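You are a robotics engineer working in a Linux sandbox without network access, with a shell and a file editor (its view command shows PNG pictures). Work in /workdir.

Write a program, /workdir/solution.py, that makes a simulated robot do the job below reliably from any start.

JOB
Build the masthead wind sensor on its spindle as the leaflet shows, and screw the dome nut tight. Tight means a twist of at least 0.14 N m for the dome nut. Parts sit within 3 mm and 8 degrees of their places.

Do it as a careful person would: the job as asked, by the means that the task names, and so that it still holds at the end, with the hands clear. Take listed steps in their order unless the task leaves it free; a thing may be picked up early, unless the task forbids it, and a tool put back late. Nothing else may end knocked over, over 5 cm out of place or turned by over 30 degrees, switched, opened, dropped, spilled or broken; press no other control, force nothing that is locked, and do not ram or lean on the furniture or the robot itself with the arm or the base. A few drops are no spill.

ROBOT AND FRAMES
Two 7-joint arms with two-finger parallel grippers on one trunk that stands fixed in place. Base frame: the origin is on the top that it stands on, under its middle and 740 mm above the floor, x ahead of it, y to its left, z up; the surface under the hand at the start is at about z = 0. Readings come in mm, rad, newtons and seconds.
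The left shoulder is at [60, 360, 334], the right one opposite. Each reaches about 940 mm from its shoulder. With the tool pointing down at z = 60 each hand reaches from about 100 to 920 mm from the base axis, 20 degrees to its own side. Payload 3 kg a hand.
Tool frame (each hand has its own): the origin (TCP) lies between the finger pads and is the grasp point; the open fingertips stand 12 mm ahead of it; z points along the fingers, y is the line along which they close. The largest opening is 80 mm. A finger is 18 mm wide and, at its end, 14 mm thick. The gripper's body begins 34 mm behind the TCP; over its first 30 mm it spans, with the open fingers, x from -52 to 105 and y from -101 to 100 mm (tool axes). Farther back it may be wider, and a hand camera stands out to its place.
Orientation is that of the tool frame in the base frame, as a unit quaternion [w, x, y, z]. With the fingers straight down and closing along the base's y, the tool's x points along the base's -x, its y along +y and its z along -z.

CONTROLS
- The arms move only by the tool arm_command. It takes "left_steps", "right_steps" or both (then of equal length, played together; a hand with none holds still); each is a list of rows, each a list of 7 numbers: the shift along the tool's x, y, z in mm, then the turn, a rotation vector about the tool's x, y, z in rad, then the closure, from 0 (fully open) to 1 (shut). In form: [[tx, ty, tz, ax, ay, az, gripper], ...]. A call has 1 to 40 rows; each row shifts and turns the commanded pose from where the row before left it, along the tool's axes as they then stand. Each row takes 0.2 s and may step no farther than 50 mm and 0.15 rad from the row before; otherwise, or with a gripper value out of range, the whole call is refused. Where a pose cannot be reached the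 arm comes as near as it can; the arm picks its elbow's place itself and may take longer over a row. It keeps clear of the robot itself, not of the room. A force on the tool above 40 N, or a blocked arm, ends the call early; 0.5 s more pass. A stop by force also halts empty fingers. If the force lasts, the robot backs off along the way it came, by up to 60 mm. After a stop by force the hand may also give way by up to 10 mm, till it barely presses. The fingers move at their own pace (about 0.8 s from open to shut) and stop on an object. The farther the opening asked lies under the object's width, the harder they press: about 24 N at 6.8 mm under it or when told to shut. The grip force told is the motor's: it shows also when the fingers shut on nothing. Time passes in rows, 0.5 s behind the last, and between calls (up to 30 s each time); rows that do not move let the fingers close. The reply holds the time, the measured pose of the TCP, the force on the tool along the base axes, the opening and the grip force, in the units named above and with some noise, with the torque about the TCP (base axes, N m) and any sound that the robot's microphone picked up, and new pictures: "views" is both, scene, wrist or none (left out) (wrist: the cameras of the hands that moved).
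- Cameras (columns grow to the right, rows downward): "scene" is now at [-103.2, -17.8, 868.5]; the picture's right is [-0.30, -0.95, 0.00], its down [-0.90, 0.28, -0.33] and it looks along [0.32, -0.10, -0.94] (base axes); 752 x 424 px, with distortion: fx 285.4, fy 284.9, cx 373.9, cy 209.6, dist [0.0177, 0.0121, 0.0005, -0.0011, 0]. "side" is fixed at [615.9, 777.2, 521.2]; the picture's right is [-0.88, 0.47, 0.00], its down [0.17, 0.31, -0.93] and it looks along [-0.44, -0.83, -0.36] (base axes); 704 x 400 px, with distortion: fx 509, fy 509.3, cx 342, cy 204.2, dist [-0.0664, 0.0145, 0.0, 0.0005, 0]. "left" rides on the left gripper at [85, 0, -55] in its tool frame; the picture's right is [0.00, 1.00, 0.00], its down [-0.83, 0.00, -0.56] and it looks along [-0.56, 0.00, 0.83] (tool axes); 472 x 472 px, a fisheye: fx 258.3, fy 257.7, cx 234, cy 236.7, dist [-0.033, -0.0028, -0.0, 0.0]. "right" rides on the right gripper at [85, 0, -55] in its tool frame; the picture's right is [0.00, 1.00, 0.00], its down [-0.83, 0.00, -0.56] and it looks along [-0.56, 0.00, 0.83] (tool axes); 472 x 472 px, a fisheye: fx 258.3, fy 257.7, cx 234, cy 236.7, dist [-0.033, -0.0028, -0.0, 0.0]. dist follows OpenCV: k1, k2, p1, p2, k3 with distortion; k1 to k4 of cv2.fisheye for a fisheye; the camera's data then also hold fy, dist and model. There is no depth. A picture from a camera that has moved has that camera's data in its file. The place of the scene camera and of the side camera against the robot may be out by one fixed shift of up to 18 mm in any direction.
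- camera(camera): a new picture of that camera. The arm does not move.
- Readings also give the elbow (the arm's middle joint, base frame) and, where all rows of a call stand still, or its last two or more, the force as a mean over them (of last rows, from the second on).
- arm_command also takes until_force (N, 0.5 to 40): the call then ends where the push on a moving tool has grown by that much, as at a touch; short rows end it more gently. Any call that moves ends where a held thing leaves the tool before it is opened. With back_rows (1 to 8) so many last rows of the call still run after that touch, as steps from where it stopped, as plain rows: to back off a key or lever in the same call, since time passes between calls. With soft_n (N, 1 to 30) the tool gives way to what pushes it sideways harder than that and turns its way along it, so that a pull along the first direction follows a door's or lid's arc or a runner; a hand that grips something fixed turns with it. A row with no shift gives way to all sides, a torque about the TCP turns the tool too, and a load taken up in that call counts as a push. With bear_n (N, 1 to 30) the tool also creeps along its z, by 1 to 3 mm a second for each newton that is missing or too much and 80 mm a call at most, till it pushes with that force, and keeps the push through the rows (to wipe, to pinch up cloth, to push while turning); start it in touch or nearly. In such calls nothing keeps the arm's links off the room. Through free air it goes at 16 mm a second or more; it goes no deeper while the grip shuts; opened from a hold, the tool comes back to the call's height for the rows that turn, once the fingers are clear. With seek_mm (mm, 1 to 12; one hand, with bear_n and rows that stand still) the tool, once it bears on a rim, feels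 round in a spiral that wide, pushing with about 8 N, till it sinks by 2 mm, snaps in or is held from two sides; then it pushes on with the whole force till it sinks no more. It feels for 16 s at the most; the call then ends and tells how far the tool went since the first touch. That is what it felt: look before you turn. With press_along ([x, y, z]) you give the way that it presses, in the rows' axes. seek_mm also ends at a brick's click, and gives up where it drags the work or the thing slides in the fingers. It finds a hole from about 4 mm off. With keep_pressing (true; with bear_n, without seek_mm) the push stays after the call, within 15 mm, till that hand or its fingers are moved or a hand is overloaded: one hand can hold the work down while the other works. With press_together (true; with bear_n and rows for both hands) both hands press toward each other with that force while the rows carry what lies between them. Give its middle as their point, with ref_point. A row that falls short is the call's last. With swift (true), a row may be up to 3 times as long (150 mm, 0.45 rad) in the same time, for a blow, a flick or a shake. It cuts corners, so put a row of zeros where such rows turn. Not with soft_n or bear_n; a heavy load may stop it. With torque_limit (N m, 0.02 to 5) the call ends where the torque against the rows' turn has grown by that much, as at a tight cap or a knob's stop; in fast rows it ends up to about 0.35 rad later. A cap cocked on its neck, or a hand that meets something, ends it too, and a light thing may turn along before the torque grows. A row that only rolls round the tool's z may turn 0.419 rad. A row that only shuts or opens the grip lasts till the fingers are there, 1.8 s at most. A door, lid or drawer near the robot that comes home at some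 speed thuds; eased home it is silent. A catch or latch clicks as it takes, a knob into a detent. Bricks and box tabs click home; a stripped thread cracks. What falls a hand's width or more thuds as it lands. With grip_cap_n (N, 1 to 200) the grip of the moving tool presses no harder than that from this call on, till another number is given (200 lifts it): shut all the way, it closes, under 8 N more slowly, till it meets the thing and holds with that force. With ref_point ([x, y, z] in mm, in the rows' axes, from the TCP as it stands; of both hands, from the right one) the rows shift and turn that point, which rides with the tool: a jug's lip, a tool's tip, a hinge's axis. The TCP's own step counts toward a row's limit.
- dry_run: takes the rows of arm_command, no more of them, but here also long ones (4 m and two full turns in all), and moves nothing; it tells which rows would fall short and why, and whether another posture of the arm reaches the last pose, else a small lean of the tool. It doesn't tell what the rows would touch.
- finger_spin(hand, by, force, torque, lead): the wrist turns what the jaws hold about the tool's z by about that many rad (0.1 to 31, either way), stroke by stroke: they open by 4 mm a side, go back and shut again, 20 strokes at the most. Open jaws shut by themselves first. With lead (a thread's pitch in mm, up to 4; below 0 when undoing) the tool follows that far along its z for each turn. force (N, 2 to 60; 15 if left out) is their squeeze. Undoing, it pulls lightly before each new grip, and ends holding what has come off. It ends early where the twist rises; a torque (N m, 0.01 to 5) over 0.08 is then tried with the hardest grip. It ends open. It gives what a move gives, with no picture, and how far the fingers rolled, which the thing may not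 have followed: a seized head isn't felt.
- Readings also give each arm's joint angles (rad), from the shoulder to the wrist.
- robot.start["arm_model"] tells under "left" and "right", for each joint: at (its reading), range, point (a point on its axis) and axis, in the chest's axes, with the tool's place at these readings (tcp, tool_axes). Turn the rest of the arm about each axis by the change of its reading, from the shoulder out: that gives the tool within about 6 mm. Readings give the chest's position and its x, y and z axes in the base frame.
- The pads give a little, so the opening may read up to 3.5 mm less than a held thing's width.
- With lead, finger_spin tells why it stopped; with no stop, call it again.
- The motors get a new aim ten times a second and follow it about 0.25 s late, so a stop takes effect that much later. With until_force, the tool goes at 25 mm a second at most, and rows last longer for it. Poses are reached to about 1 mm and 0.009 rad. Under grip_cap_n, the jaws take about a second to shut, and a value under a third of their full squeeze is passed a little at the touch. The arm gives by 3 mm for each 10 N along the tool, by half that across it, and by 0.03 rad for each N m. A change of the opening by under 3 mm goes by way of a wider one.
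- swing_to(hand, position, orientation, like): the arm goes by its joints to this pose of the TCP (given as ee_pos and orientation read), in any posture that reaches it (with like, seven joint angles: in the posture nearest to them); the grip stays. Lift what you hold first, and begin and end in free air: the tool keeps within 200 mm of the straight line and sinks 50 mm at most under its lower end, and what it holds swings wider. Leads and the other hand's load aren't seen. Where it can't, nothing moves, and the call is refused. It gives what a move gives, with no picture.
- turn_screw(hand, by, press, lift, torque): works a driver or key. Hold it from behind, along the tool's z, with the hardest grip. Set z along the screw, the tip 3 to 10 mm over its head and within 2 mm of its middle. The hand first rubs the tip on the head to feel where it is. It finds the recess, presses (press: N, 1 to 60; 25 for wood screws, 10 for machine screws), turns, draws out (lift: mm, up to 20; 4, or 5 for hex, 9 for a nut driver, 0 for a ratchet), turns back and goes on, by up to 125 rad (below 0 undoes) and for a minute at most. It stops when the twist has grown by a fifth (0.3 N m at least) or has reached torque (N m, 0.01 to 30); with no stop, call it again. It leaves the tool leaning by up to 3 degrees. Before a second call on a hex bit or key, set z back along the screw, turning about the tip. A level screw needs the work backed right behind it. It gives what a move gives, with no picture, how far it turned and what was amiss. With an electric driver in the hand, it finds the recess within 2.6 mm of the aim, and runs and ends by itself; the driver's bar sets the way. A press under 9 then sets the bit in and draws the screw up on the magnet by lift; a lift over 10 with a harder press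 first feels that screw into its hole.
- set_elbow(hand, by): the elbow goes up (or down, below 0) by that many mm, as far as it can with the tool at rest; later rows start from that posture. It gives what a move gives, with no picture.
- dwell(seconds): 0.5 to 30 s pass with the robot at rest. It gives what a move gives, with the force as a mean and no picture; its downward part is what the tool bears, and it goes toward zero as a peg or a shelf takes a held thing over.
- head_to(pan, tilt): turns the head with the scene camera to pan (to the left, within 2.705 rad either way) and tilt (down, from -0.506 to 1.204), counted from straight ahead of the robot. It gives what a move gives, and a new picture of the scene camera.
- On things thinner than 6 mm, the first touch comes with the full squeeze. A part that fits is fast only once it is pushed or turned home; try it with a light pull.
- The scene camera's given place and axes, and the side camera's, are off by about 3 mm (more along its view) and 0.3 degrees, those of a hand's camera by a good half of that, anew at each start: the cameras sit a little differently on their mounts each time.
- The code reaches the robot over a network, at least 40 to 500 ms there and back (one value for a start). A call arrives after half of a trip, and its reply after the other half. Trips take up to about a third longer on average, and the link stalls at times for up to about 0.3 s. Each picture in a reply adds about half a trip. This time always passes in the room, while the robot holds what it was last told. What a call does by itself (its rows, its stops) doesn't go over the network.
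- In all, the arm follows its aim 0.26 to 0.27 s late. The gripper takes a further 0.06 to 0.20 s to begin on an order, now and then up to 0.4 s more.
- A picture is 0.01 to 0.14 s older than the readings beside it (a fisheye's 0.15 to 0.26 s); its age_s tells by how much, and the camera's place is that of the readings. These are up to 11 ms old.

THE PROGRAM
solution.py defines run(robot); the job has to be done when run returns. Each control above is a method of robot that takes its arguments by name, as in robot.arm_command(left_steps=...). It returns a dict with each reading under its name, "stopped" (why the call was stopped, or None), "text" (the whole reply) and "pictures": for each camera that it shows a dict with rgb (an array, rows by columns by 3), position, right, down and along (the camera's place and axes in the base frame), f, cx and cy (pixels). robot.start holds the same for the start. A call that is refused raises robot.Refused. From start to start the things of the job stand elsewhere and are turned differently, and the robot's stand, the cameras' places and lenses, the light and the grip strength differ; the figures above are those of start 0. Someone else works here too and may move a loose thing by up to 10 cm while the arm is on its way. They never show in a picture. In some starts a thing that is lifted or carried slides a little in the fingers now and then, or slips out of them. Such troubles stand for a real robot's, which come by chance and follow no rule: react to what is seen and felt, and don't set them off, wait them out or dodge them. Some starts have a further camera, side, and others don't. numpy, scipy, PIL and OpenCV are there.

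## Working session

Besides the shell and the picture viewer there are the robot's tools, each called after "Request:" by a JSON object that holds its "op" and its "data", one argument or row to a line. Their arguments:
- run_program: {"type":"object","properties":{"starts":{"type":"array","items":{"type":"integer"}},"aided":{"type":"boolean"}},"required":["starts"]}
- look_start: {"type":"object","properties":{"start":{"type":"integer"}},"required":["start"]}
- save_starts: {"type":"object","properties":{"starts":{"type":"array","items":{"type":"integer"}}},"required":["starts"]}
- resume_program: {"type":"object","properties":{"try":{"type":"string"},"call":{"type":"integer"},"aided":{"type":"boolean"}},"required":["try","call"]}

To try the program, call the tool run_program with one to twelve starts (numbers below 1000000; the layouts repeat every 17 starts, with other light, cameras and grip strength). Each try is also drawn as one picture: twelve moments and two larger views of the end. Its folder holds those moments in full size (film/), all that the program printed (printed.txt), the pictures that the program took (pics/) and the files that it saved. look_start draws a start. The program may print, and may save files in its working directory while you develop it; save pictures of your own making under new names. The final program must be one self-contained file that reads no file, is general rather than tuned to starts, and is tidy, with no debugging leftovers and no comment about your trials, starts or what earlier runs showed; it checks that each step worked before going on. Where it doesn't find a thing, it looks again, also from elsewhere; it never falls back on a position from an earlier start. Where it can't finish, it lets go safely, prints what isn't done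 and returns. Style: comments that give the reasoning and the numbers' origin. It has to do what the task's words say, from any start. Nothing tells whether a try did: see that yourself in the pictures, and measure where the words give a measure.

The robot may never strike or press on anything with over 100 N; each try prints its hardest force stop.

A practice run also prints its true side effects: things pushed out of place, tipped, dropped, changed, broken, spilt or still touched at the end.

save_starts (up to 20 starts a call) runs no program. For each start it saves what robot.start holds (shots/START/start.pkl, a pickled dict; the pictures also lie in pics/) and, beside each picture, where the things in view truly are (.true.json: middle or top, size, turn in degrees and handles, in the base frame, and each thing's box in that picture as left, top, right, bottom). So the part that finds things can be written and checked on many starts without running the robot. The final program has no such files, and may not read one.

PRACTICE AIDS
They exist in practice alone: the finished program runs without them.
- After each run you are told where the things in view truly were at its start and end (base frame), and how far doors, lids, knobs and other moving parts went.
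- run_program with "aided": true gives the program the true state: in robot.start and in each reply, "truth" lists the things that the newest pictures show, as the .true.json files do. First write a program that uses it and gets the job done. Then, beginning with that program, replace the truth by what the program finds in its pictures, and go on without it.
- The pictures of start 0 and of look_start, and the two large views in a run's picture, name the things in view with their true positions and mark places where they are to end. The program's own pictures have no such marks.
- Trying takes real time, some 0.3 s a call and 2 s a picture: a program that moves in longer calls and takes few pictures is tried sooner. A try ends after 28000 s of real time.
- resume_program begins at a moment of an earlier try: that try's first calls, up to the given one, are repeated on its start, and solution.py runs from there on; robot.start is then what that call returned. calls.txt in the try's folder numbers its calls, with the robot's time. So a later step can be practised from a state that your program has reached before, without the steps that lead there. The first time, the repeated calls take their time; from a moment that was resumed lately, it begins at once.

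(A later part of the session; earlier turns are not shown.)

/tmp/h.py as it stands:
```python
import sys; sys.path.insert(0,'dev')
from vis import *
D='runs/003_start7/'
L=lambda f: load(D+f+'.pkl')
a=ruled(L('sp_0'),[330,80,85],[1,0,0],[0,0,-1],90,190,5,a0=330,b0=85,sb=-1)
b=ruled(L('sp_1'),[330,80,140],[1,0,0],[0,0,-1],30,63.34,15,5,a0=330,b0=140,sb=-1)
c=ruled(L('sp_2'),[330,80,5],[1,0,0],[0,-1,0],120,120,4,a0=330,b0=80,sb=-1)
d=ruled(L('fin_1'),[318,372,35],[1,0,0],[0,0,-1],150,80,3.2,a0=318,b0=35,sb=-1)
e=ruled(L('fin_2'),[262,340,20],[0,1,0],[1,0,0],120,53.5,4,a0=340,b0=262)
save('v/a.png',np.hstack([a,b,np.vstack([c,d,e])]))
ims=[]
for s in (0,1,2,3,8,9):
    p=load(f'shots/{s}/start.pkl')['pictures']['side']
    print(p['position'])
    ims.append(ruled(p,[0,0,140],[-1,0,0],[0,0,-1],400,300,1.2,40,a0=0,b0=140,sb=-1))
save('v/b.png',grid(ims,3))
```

```bash
cd /workdir && cat build.py && wc -l src/*.py && cat src/a_geom.py src/b_shapes.py
```

```text
#!/usr/bin/env python3
"""build.py final -> solution.py from src only; build.py exp/x.py -> src + harness + experiment; also writes dev/S.py"""
import sys, glob
src = '\n'.join(open(f).read().rstrip('\n') + '\n\n' for f in sorted(glob.glob('/workdir/src/*.py'))).rstrip('\n') + '\n'
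dev = src + '\n' + open('/workdir/dev/h.py').read()
open('/workdir/dev/S.py', 'w').write(dev)
if len(sys.argv) > 1:
    open('/workdir/solution.py', 'w').write(''.join(l for l in src.splitlines(True) if not l.rstrip().endswith('#D')) if sys.argv[1] == 'final' else dev + '\n' + ''.join(open(f).read() for f in sys.argv[1:]))
  104 src/a_geom.py
  172 src/b_shapes.py
  254 src/c_sight.py
  365 src/d_arm.py
  238 src/e_look.py
  151 src/f_hands.py
 1284 total
import collections
import functools
import heapq

import cv2
import numpy as np
from scipy.spatial import cKDTree
from scipy.spatial.transform import Rotation

# ---------------------------------------------------------------------------------------------
# Poses: 4 x 4 matrices, in mm and rad
# ---------------------------------------------------------------------------------------------
rad, deg, norm = np.radians, np.degrees, np.linalg.norm
EX, EY, EZ = np.eye(3)


def unit(v):
    v = np.asarray(v, float)
    return v / (norm(v, axis=-1, keepdims=True) + 1e-12)


def rot(v):
    return cv2.Rodrigues(np.asarray(v, float))[0]


def rotvec(R):
    return Rotation.from_matrix(R).as_rotvec()


def pose(R, p=(0, 0, 0)):
    T = np.eye(4)
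    T[:3, :3], T[:3, 3] = R, p
    return T


def shift(x, y, z):
    return pose(np.eye(3), (x, y, z))


def up(height):
    return shift(0, 0, height)


def turn(axis, degrees):
    return pose(rot(np.asarray(axis, float) * rad(degrees)))


def twist(v):
    return pose(rot(v[3:]), v[:3])


def inv(T):
    return pose(T[:3, :3].T, -T[:3, :3].T @ T[:3, 3])


def apply(T, points):
    return np.asarray(points, float) @ T[:3, :3].T + T[:3, 3]


def heading(v):
    return deg(np.arctan2(v[1], v[0]))


def wrap(a, period=360.):
    return (a + period / 2) % period - period / 2


def angle(a, b):
    return deg(np.arccos(np.clip(unit(a) @ unit(b), -1, 1)))


def swivel(a, b):
    """The smallest turn that takes direction a to direction b."""
    return turn(unit(np.cross(a, b) + 1e-9 * EX), angle(a, b))


def apart(A, B, point=(0, 0, 0)):
    """How far a point of a thing lies apart in two poses (mm), and the angle between them (degrees)."""
    return norm(apply(A, point) - apply(B, point)), deg(norm(rotvec(A[:3, :3].T @ B[:3, :3])))


def about(point, T):
    return shift(*point) @ T @ shift(*-np.asarray(point, float))


def box_cloud(x, y, z, step):
    grid = [np.linspace(a, b, max(2, int(np.ceil((b - a) / step)) + 1)) for a, b in (x, y, z)]
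    P = np.stack(np.meshgrid(*grid, indexing='ij'), -1)
    inner = np.zeros(P.shape[:3], bool)
    inner[1:-1, 1:-1, 1:-1] = True
    return P[~inner]


def tube_cloud(a, b, radius, step):
    a, b = np.asarray(a, float), np.asarray(b, float)
    R = swivel(EZ, b - a)[:3, :3]

    def ring(r):
        t = np.linspace(0, 2 * np.pi, max(4, int(np.ceil(2 * np.pi * r / step))), endpoint=False)
        return r * np.c_[np.cos(t), np.sin(t), 0 * t] @ R.T
    wall = [ring(radius) + c for c in np.linspace(a, b, int(np.ceil(norm(b - a) / step)) + 1)]
    return np.vstack(wall + [ring(r) + c for r in np.arange(radius - step, 0, -step) for c in (a, b)])


# ---------------------------------------------------------------------------------------------
# Shapes: each thing is a few convex solids. Their edges are fitted to the pictures, and points
# on their skins are what the hands keep clear of.
# ---------------------------------------------------------------------------------------------
class Solid:
    """A convex solid lofted through rings of points. One ring alone is an outline on a face."""

    def __init__(self, rings, colour=None, crease=25):
        rings = np.asarray(rings, float)
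        count, after = rings.shape[1], np.roll(rings, -1, 1)
        self.rings, self.colour, self.crease = rings, colour, crease
        self.corners, self.flat = rings.reshape(-1, 3), len(rings) == 1
        mid = self.corners.mean(0)
        cap = unit(np.cross(rings[0] - rings[0].mean(0), after[0] - rings[0].mean(0)).sum(0))
        if self.flat:
            a, b = rings[0], after[0]
            n1 = n2 = np.tile(cap, (count, 1))
            outward = unit(np.cross(b - a, cap))
        else:
            side = unit(np.cross(after[1:] - rings[:-1], rings[1:] - after[:-1]))
            side *= np.sign(((rings[:-1] - mid) * side).sum(-1))[..., None]
            cap = cap * np.sign((rings[0, 0] - mid) @ cap)
            faces = np.concatenate([np.tile(cap, (1, count, 1)), side, np.tile(-cap, (1, count, 1))])
            a, b, n1, n2 = [np.concatenate(pair).reshape(-1, 3) for pair in (
                (rings, rings[:-1]), (after, rings[1:]), (faces[:-1], side), (faces[1:], np.roll(side, 1, 1)))]
            outward = unit(n1 + n2)
            self.normals = np.vstack([side.reshape(-1, 3), cap, -cap])
            self.offsets = (self.normals * np.vstack([rings[:-1].reshape(-1, 3), rings[0, 0], rings[-1, 0]])).sum(1)
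            self.mid, self.reach = mid, norm(self.corners - mid, axis=1).max()
        # A sample every 1.5 mm is one every 3 px in a close picture.
        length = norm(b - a, axis=1)
        n = np.maximum(1, np.round(length / 1.5)).astype(int)
        i = np.repeat(np.arange(len(n)), n)
        along = (np.arange(len(i)) - np.repeat(np.cumsum(n) - n, n) + 0.5) / n[i]
        sharp = self.flat | ((n1 * n2).sum(1) < np.cos(rad(crease)))
        self.samples = (a[i] + (b - a)[i] * along[:, None], ((b - a) / n[:, None])[i], n1[i], n2[i], outward[i],
                        sharp[i], np.full(len(i), self.flat and colour == 'hole'))

    def moved(self, T):
        return Solid(apply(T, self.rings), self.colour, self.crease)

    def hides(self, eye, points):
        hidden = np.zeros(len(points), bool)
        if self.flat:
            return hidden
        near = np.flatnonzero(norm(np.cross(unit(points - eye), self.mid - eye), axis=1) < self.reach)
        a = points[near] @ self.normals.T - self.offsets + 0.05
        b = self.normals @ eye - self.offsets + 0.05
        t = a / (a - b + 1e-12)
        enter = np.where((a > 0) & (b <= 0), t, 0).max(1, initial=0)
        leave = np.where((a <= 0) & (b > 0), t, 1).min(1, initial=1)
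        hidden[near] = (enter < leave) & ~((a > 0) & (b > 0)).any(1)
        return hidden


def block(x, y, z, colour):
    return Solid([[(x[0], y[0], h), (x[1], y[0], h), (x[1], y[1], h), (x[0], y[1], h)] for h in z], colour)


def lathe(profile, colour, T=np.eye(4), sides=36, crease=25):
    a = np.arange(sides) * 2 * np.pi / sides
    return Solid(apply(T, [np.c_[r * np.cos(a), r * np.sin(a), np.full(sides, h)] for r, h in profile]), colour, crease)


class Shape:
    def __init__(self, *solids):
        self.solids = solids
        self.points, self.step, self.n1, self.n2, self.outward, self.sharp, self.hole = [
            np.concatenate(c) for c in zip(*(s.samples for s in solids))]
        self.owner = np.concatenate([np.full(len(s.samples[0]), i) for i, s in enumerate(solids)])
        self.corners = np.vstack([s.corners for s in solids])
        self.mid = (self.corners.min(0) + self.corners.max(0)) / 2
        skin = np.vstack([self.corners, self.points])
        self.cloud = skin[np.unique(np.round(skin / 3), axis=0, return_index=True)[1]]

    def edges_seen(self, eye):
        """The samples on the contour, and on creases whose two faces both show."""
        to_eye = unit(eye - self.points)
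        f1, f2 = (self.n1 * to_eye).sum(1), (self.n2 * to_eye).sum(1)
        i = np.flatnonzero(((f1 > 0) != (f2 > 0)) | (self.sharp & (f1 > 0.15) & (f2 > 0.15)))
        for k, solid in enumerate(self.solids):
            i = i[(self.owner[i] == k) | ~solid.hides(eye, self.points[i])]
        return i


# The kit's sizes, measured in close pictures. A round part has its origin in the middle of its
# underside. A pegged part has it at the root of its peg, with x along its bar and z up, so that
# it is seated when its origin lies in the mouth of a socket.
HUB_RADIUS, HUB_DECK, HUB_HEIGHT, COLLAR_HEIGHT = 21.5, 19.7, 28.8, 16.
SOCKET_RADIUS = 13.7          # from the spindle to the middle of a socket
PEG_LENGTH = 14.
HOUSING_TOP, SPINDLE_TOP = 62., 148.
CUP_MIDDLE = np.array([42.6, 4.1, 4.0])
CUP_RADIUS = 19.1


def hub_shape(sockets, colour):
    mouth = [(SOCKET_RADIUS + x, y, HUB_DECK) for x, y in ((-5.8, -4.9), (5.8, -4.9), (5.8, 4.9), (-5.8, 4.9))]
    return Shape(lathe([(HUB_RADIUS, 0), (HUB_RADIUS, HUB_DECK)], colour),
                 lathe([(7.7, HUB_DECK), (7.7, HUB_HEIGHT)], colour, sides=24),
                 lathe([(4.2, HUB_HEIGHT)], 'hole', sides=16), lathe([(4.6, 0)], 'hole', turn(EX, 180), sides=16),
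                 *[Solid([apply(turn(EZ, 360 * k / sockets), mouth)], 'hole') for k in range(sockets)])


def cup_shape():
    T = shift(*CUP_MIDDLE) @ turn(EX, -90)      # the cup opens toward the part's y
    a = rad([84, 70, 56, 42, 28, 14, 0])
    return Shape(block((-4.4, 24.5), (-3.6, 3.6), (0, 7.7), 'black'), block((-4.4, 4.4), (-3.6, 3.6), (-13.2, 0), 'black'),
                 lathe(np.c_[CUP_RADIUS * np.cos(a), -17.7 * np.sin(a)], 'black', T, sides=30), lathe([(17.3, 0)], 'hole', T))


def nose_shape():
    bullet = [(7.2, 25.9), (7.3, 28.4), (7.2, 40.2), (4.5, 46.9), (1.7, 52.3)]
    return Shape(block((-4.4, 25.9), (-4, 4), (0, 7.2), 'grey'), block((-4.4, 4.4), (-4, 4), (-14.4, 0), 'grey'),
                 lathe(bullet, 'yellow', shift(0, 0, 3.5) @ turn(EY, 90), sides=20, crease=50))


def fin_shape():
    blade = [(70.5, -2.7), (112.2, -18.6), (120.9, -18.6), (120.9, 37), (108.5, 37), (70.5, 9)]
    return Shape(block((-4.4, 76.3), (-4, 4), (0, 7), 'orange'), block((-4.4, 4.4), (-4, 4), (-14.4, 0), 'orange'),
                 Solid([[(x, y, z) for x, z in blade] for y in (-1.2, 1.2)], 'orange'))


SHAPES = {
    'vane hub': hub_shape(2, 'grey'), 'cup hub': hub_shape(3, 'black'),
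    'nose weight': nose_shape(), 'tail fin': fin_shape(), 'cup arm': cup_shape(),
    'spacer collar': Shape(lathe([(18.9, 0), (18.9, COLLAR_HEIGHT)], 'blue'), lathe([(4.2, COLLAR_HEIGHT)], 'hole', sides=16),
                           lathe([(4.2, 0)], 'hole', turn(EX, 180), sides=16)),
    'dome nut': Shape(lathe([(18.2, 0), (18.2, 12.5), (15.1, 17.9)], 'white'), lathe([(4.2, 0)], 'hole', turn(EX, 180), sides=16)),
}
ROUND = ('vane hub', 'spacer collar', 'cup hub', 'dome nut')
SOCKETS = {'vane hub': 2, 'cup hub': 3}
BASE = Shape(Solid([[(x, y, 4.7) for x, y in ((-42, -50), (42, -50), (42, 50), (-42, 50))]]),
             lathe([(18.2, 36.5), (19.2, 37.5), (19.2, HOUSING_TOP - 1.8), (17.7, HOUSING_TOP - 0.3)], 'white', crease=60),
             lathe([(3.95, HOUSING_TOP), (3.95, SPINDLE_TOP - 1.5), (3.1, SPINDLE_TOP - 0.2)], 'grey', sides=20, crease=80))
# The two wooden racks, and the leaflet: a 420 mm wide sheet that leans back by 30 degrees on its prop.
RACKS = [Shape(block((-11, 11), (-half, half), (0, 22), 'wood')) for half in (50, 80)]
LEAFLET = Shape(Solid([[(0, y, 0), (193, y, 0), (152, y, 263)] for y in (-210, 210)], 'paper'))


def lying(shape, R):
    """The pose in which a shape, turned by R, rests on the bench with its middle over the origin."""
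    return shift(*-apply(R, shape.mid)[:2], -apply(R, shape.corners)[:, 2].min()) @ R


# The ways in which each part comes to rest, the usual one first. The fin's is in its rack.
RESTS = {kind: [lying(SHAPES[kind], R) for R in turns] for kind, turns in {
    'vane hub': (turn(EX, 0), turn(EX, 180), turn(EX, 147), turn(EX, 90)),
    'cup hub': (turn(EX, 0), turn(EX, 180), turn(EX, 147), turn(EX, 90)),
    'spacer collar': (turn(EX, 0), turn(EX, 90)),
    'dome nut': (turn(EX, 0), turn(EX, 180), turn(EX, 90)),
    'cup arm': (turn(EY, -14) @ turn(EX, 88), turn(EX, -90)),
    'nose weight': (turn(EY, 16.5), turn(EY, -6) @ turn(EX, 90), turn(EY, -6) @ turn(EX, -90)),
    'tail fin': (turn(EY, 2.3), turn(EX, 90), turn(EX, -90))}.items()}
RESTS['tail fin'][0][2, 3] = 26.7


def laid_flat(kind, T):
    """Pose T, put into the way of resting that is nearest to it."""
    mid, upright = SHAPES[kind].mid, T[2, :3]
    if kind in ROUND:       # only the slant of its axis counts
        rest = min(RESTS[kind], key=lambda R: abs(R[2, 2] - upright[2]))
        upright = np.r_[unit(upright[:2] + 1e-9) * norm(rest[2, :2]), rest[2, 2]]
    else:
        rest = min(RESTS[kind], key=lambda R: angle(R[2, :3], upright))
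        upright = rest[2, :3]
    R = swivel(T[:3, :3] @ upright, EZ) @ pose(T[:3, :3])
    return shift(*apply(T, mid)[:2], apply(rest, mid)[2]) @ R @ shift(*-mid)


def socket_turns(kind, T):
    return [T @ turn(EZ, a) for a in range(0, 360 // SOCKETS[kind], 20)]
```

```bash
cd /workdir && cat src/c_sight.py
```

```text
# ---------------------------------------------------------------------------------------------
# The gripper's own shape (tool frame), measured with the other hand's camera
# ---------------------------------------------------------------------------------------------
DOWN = np.diag([-1., 1., -1., 1.])
CAMERA = pose(np.array([[0, 1, 0], [-0.8268, 0, -0.5624], [-0.5624, 0, 0.8268]]).T, (85, 0, -55))


def hand_boxes(opening):
    """Middles and half sizes of the boxes that make up a gripper."""
    w = opening / 2
    boxes = [((-19, 19), (-103, 103), (-107, -34)),                                # body
             ((-44, 44), (-44, 44), (-160, -92)), ((-20, 20), (-103, 103), (-150, -107)),   # flange, handle
             ((-53, -19), (-16, 16), (-83, -42)),                                  # the box on its back
             ((19, 50), (-5, 5), (-97, -79)), ((50, 80), (-5, 5), (-86, -68)),     # the camera's strut
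             ((73, 110), (-14, 14), (-88, -49))]                                   # the camera
    for s in (1, -1):                                                              # a finger, from its pad up
        boxes += [((-9, 9), (s * w, s * (w + 14)), (-9, 12)), ((-10, 10), (s * (w + 8), s * (w + 21)), (-16, -4)),
                  ((-10.5, 10.5), (s * (w + 12), s * (w + 27)), (-34, -14))]
    boxes = np.array(boxes, float)
    return boxes.mean(2), np.abs(boxes[..., 1] - boxes[..., 0]) / 2


def hand_hides(T, opening, eye, points, grow=0.):
    mid, half = hand_boxes(opening)
    a, b = apply(inv(T), eye), apply(inv(T), points)
    keep = (np.abs(a - mid) > half + 6).any(1)          # a camera isn't hidden by its own housing
    d = (b - a)[:, None] + 1e-9
    t1, t2 = (mid[keep] - half[keep] - grow - a) / d, (mid[keep] + half[keep] + grow - a) / d
    enter, leave = np.minimum(t1, t2).max(2), np.maximum(t1, t2).min(2)
    return ((enter < leave) & (leave > 0) & (enter < 1)).any(1)


def eye_pose(point, azimuth, elevation, distance, roll=0.):
    """The tool pose from which the hand's camera looks at the point along that way (degrees)."""
    a, e = rad(azimuth), rad(elevation)
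    look, right = np.array([np.cos(a) * np.cos(e), np.sin(a) * np.cos(e), -np.sin(e)]), np.array([-np.sin(a), np.cos(a), 0])
    return pose(np.stack([right, np.cross(look, right), look], 1), point - distance * look) @ turn(EZ, roll) @ inv(CAMERA)


# ---------------------------------------------------------------------------------------------
# Fitting shapes to the edges in the hand cameras' pictures
# ---------------------------------------------------------------------------------------------
class View:
    def __init__(self, picture, mount, seat, grippers, links=()):
        self.rgb, self.grippers, self.links = np.ascontiguousarray(picture['rgb']), grippers, links
        self.mount, self.seat, self.T = mount, seat, mount @ twist(seat)
        self.focal, self.centre = np.array([picture['f'], picture['fy']]), np.array([picture['cx'], picture['cy']])
        self.dist = np.asarray(picture['dist'], float)
        # Grey parts are as bright as the bench, so colour differences count as edges too.
        r, g, b = np.moveaxis(self.rgb.astype(np.float32) / 255, 2, 0)
        self.tones = np.dstack([(r + g + b) / 3, 1.5 * (g - (r + b) / 2), r - b])

    def lens(self, P):
        r = np.hypot(P[..., 0], P[..., 1]) + 1e-9
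        theta = np.arctan2(r, P[..., 2])
        gain = theta * np.polyval([*self.dist[3::-1], 1], theta ** 2) / r
        return P[..., :2] * gain[..., None] * self.focal + self.centre

    def project(self, points):
        return self.lens(apply(inv(self.T), points))

    def shows(self, points, blockers=()):
        """Which points are inside the fisheye's circle and not behind an arm or a known thing."""
        uv, eye = self.project(points), self.T[:3, 3]
        ok = (norm(uv - self.centre, axis=1) < 0.56 * len(self.rgb)) & (uv > 5).all(1) & (uv < len(self.rgb) - 6).all(1)
        for T, opening in self.grippers:
            ok[ok] = ~hand_hides(T, opening, eye, points[ok], 0.7)
        sight = points - eye
        for middle, radius in self.links:       # the balls round the links are a little too large
            along = np.clip(sight @ (middle - eye) / (sight * sight).sum(1), 0, 1)
            ok &= norm(eye + along[:, None] * sight - middle, axis=1) > 0.85 * radius
        for shape, T in blockers:
            for solid in shape.solids:
                ok[ok] = ~solid.hides(apply(inv(T), eye), apply(inv(T), points[ok]))
        return ok

    def colours(self):
        """How far each pixel has each of the kit's colours (0 to 1). Log ratios against the green bench
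        close by cancel shade and colour cast. The bounds lie between the values measured on the things."""
        def ramp(x, zero, one):
            return np.clip((x - zero) / (one - zero), 0, 1)

        def blur(image):
            small = cv2.resize(image, None, fx=0.25, fy=0.25, interpolation=cv2.INTER_AREA)
            return cv2.resize(sum(w * cv2.GaussianBlur(small, (0, 0), s) for s, w in ((1.5, 1), (5, 0.1), (15, 0.01))), image.shape[::-1])
        r, g, b = np.moveaxis(np.log(cv2.GaussianBlur(self.rgb.astype(np.float32), (0, 0), 0.7) + 8), 2, 0)
        green, warm, light = g - (r + b) / 2, r - b, (r + g + b) / 3
        likely = (green > 0.07) & (green < 0.35) & (np.abs(warm) < 0.4) & (light > 3.6)
        usual = np.median(np.c_[green[likely], warm[likely]], 0) if likely.sum() > 2000 else (0.14, 0.)
        green = green / np.float32(usual[0])
        bench = np.exp(-((green - 1) / 0.3) ** 2) * (np.abs(warm - usual[1]) < 0.3) * (light > 3.5) + np.float32(1e-6)
        warm, light = [x - blur(x * bench) / blur(bench) for x in (warm, light)]
        plain = ramp(green, 0.7, 0.45) * ramp(warm, 0.35, 0.2) * ramp(warm, -0.8, -0.55)
        return {'bench': ramp(green, 0.45, 0.75) * ramp(green, 1.8, 1.5) * ramp(np.abs(warm), 0.35, 0.2) * ramp(light, -1.2, -0.9),
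                'plain': plain, 'black': ramp(light, -0.5, -0.9) * ramp(green, 1.1, 0.7) * ramp(np.abs(warm), 0.7, 0.5),
                'grey': plain * ramp(light, -1.3, -0.7) * np.maximum(ramp(light, 0.5, 0.25), ramp(warm, -0.01, -0.06)),
                'white': plain * ramp(light, 0.1, 0.4) * ramp(warm, -0.12, -0.05), 'blue': ramp(warm, -0.55, -0.9),
                'yellow': ramp(warm, 0.25, 0.6) * ramp(green, 1., 1.6), 'orange': ramp(warm, 0.3, 0.7) * ramp(green, 0.3, -0.2),
                'wood': ramp(warm, 0.25, 0.45) * ramp(green, -0.3, 0.1) * ramp(green, 1.6, 1.2)}


def read(image, uv):
    uv = uv.astype(np.float32)
    return cv2.remap(image, uv[..., 0], uv[..., 1], cv2.INTER_CUBIC, borderMode=cv2.BORDER_REPLICATE)


class Edges:
    """For each edge sample of a shape, the edges of a picture within `reach` px across it."""

    def __init__(self, view, shape, T, reach, blockers):
        i = shape.edges_seen(apply(inv(T), view.T[:3, 3]))
        i = i[view.shows(apply(T, shape.points[i]), blockers)]
        self.count = len(i)
        if not self.count:
            return
        C = inv(view.T) @ T
        self.P = apply(C, shape.points[i])
        uv = view.lens(self.P)
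        slope = np.stack([view.lens(self.P + 0.01 * e) - uv for e in np.eye(3)], 2) / 0.01
        step, outward = [np.einsum('nij,nj->ni', slope, v[i] @ C[:3, :3].T) for v in (shape.step, shape.outward)]
        along = unit(step)
        across = along[:, ::-1] * [-1, 1]
        across *= np.where((outward * across).sum(1) < 0, -1, 1)[:, None]
        self.pull = np.einsum('ni,nij->nj', across, slope)      # px across the edge for each mm
        self.span, self.owner = np.minimum(norm(step, axis=1), 4), shape.owner[i]
        offsets = np.arange(-reach - 1.5, reach + 1.6, 0.5)
        line = uv[:, None] + offsets[:, None] * across[:, None]
        profile = sum(read(view.tones, line + a * along[:, None]) for a in (-1.2, 0, 1.2)) / 3
        rise = profile[:, 3:] - profile[:, :-3]
        size = norm(rise, axis=2)
        a, b, c = size[:, :-2], size[:, 1:-1], size[:, 2:]
        self.at = offsets[1:-4] + 0.75 + 0.25 * np.clip((a - c) / np.minimum(a - 2 * b + c, -1e-9), -1, 1)
        # A step counts against the brightness around it, so that black parts and shade aren't lost.
        contrast = b / (0.12 + (profile[:, 4:-1, 0] + profile[:, 1:-4, 0]) / 2)
        peak = (b >= a) & (b > c) & (~shape.hole[i, None] | (rise[:, 1:-1, 0] > 0))
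        self.sure = peak * contrast ** 2 / (contrast ** 2 + 0.07 ** 2)
        self.worth = self.sure * (0.35 + 0.65 * np.minimum(contrast / 0.35, 1))

    def choose(self, moved, spread):
        """Each sample's distance to its likeliest edge, and that edge's weight."""
        miss = self.at - moved[:, None]
        like = self.worth / (1 + (miss / spread) ** 2) ** 2
        best = np.arange(self.count), like.argmax(1)
        return miss[best], like[best] * self.span / 2

    def support(self, moved):
        return (self.sure * np.exp(-0.5 * ((self.at - moved[:, None]) / 0.9) ** 2)).max(1)


COARSE = ((10, 4.), (7, 2.5), (4, 1.5), (2, 0.8))       # (search reach, tolerance) in px, round by round
FINE = ((4, 1.5), (2, 0.8), (2, 0.6))


def fit(shape, T, views, sigma, rounds=COARSE, blockers=(), camera=None):
    """Refine the pose T, which is believed to within sigma (3 mm figures, 3 degree figures, base
    axes). Returns the pose and the share of the shape's edges that the pictures bear out. With
    `camera` (a 6-vector, changed in place) the camera's seat on its hand is fitted as well."""
    # The seat is off by about 2 mm (more along the view) and 0.2 degrees.
    weight = 1 / np.r_[sigma[:3], rad(sigma[3:]), [2, 2, 3, *rad([0.2] * 3)] if camera is not None else [1e-6] * 6] ** 2
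    first, mid, score = T, apply(T, shape.mid), 0.
    for reach, spread in rounds:
        centre, found = apply(T, shape.mid), []
        for view in views:
            if camera is not None:
                view.T = view.mount @ twist(camera)
            e = Edges(view, shape, T, reach, blockers)
            if e.count:
                pull = e.pull @ view.T[:3, :3].T
                found.append((e, np.c_[pull, np.cross(apply(view.T, e.P) - centre, pull), -e.pull, -np.cross(e.P, e.pull)]))
        if sum(e.count for e, _ in found) < 15:
            return T, 0.
        drift = np.r_[centre - mid, rotvec(T[:3, :3] @ first[:3, :3].T), np.zeros(6) if camera is None else camera]
        x = np.zeros(12)
        for _ in range(6):
            H, g = np.diag(weight), -weight * (drift + x)
            for e, J in found:
                miss, w = e.choose(J @ x, spread)
                H, g = H + J.T @ (J * w[:, None]), g + J.T @ (w * miss)
            x = x + np.linalg.solve(H, g)
        T = shift(*x[:3]) @ about(centre, pose(rot(x[3:6]))) @ T
        if camera is not None:
            camera += x[6:]
        score = sum(e.support(J @ x) @ e.span for e, J in found) / sum(e.span.sum() for e, _ in found)
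    return T, score


def best_fit(shape, guesses, views, sigma, blockers=(), rounds=COARSE):
    T, _ = max((fit(shape, G, views, sigma, rounds, blockers) for G in guesses), key=lambda r: r[1])
    return fit(shape, T, views, sigma, FINE, blockers)


# ---------------------------------------------------------------------------------------------
# Finding things: the pictures' colours are laid out on a plan of the bench, and a thing's
# outline from above is tried at every place and turn
# ---------------------------------------------------------------------------------------------
class BenchPlan:
    CELL = 2.

    def __init__(self, views, low, high, blockers=()):
        self.views, self.low, self.blockers, self.layers = views, np.asarray(low, float), blockers, {}
        self.grid = np.dstack(np.meshgrid(*[np.arange(a, b, self.CELL) for a, b in zip(low, high)]))
        self.free = np.ones(self.grid.shape[:2], np.float32)        # not taken up by a known thing
        for x, y, radius in ((0, 0, 58), (60, 360, 82), (60, -360, 82)):      # the camera stand and the arms' feet
            self.free *= norm(self.grid - (x, y), axis=2) > radius

    def layer(self, colour, height):
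        """The colour's share at that height. Near and steep views count most: they smear least."""
        height = 8 * round(height / 8)
        if height not in self.layers:
            P = np.dstack([self.grid, np.full(self.free.shape, height)]).astype(np.float32)
            coarse, seen = P[2::4, 2::4], []
            for view in self.views:
                d = view.T[:3, 3] - coarse
                weight = view.shows(coarse.reshape(-1, 3), self.blockers).reshape(d.shape[:2]) * (300 * d[..., 2] / (d * d).sum(2)) ** 3
                seen.append((view, view.project(P), cv2.resize(weight.astype(np.float32), self.free.shape[::-1])))
            total = sum(w for _, _, w in seen) + 1e-4
            self.layers[height] = functools.cache(lambda c: sum(read(view.colours[c], uv) * w for view, uv, w in seen) / total)
        return self.free * self.layers[height](colour)

    def outline(self, solids, T, size, origin):
        mask = np.zeros(size, np.uint8)
        for solid in solids:
            corners = (apply(T, solid.corners)[:, :2] - origin) / self.CELL
            cv2.fillConvexPoly(mask, cv2.convexHull(np.round(16 * corners).astype(np.int32)), 1, shift=4)
        return mask

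    def take_out(self, shape, T):
        self.free *= 1 - self.outline(shape.solids, T, self.free.shape, self.low)

    def candidates(self, solids, rest, turns, count):
        """The best (score, pose) of a thing that rests so: by the share of each solid's colour within
        its outline, less that share in a rim 8 mm wide. Bench in the rim counts for it."""
        corners, groups = np.vstack([apply(rest, s.corners) for s in solids]), {}
        n, height = int(norm(corners[:, :2], axis=1).max() / self.CELL) + 6, (corners[:, 2].min() + corners[:, 2].max()) / 2
        for solid in solids:
            if not solid.flat:
                groups.setdefault(solid.colour, []).append(solid)
        scores = np.zeros((len(turns), *self.free.shape), np.float32)
        for colour, group in groups.items():
            layer = self.layer(colour, height) - 0.5 * self.layer('bench', height)
            for score, a in zip(scores, turns):
                masks = np.array([self.outline([s], turn(EZ, a) @ rest, (2 * n + 1,) * 2, -n * self.CELL) for s in group])
                wide, near = [cv2.dilate(masks.max(0), cv2.getStructuringElement(cv2.MORPH_ELLIPSE, (w, w))) for w in (9, 3)]
                kernel = (masks / masks.sum((1, 2), keepdims=True)).mean(0) - (wide - near) / (wide - near).sum()
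                score += cv2.filter2D(layer, -1, kernel.astype(np.float32), borderType=cv2.BORDER_CONSTANT) / len(groups)
        found = []
        for _ in range(count):
            k, row, column = np.unravel_index(scores.argmax(), scores.shape)
            found.append((scores[k, row, column] / 1.5, shift(*self.grid[row, column], 0) @ turn(EZ, turns[k]) @ rest))
            # The next one has to lie 20 mm or 40 degrees from this one.
            scores[np.abs(wrap(np.asarray(turns) - turns[k])) < 40, max(0, row - 10):row + 11, max(0, column - 10):column + 11] = -1
        return found
```

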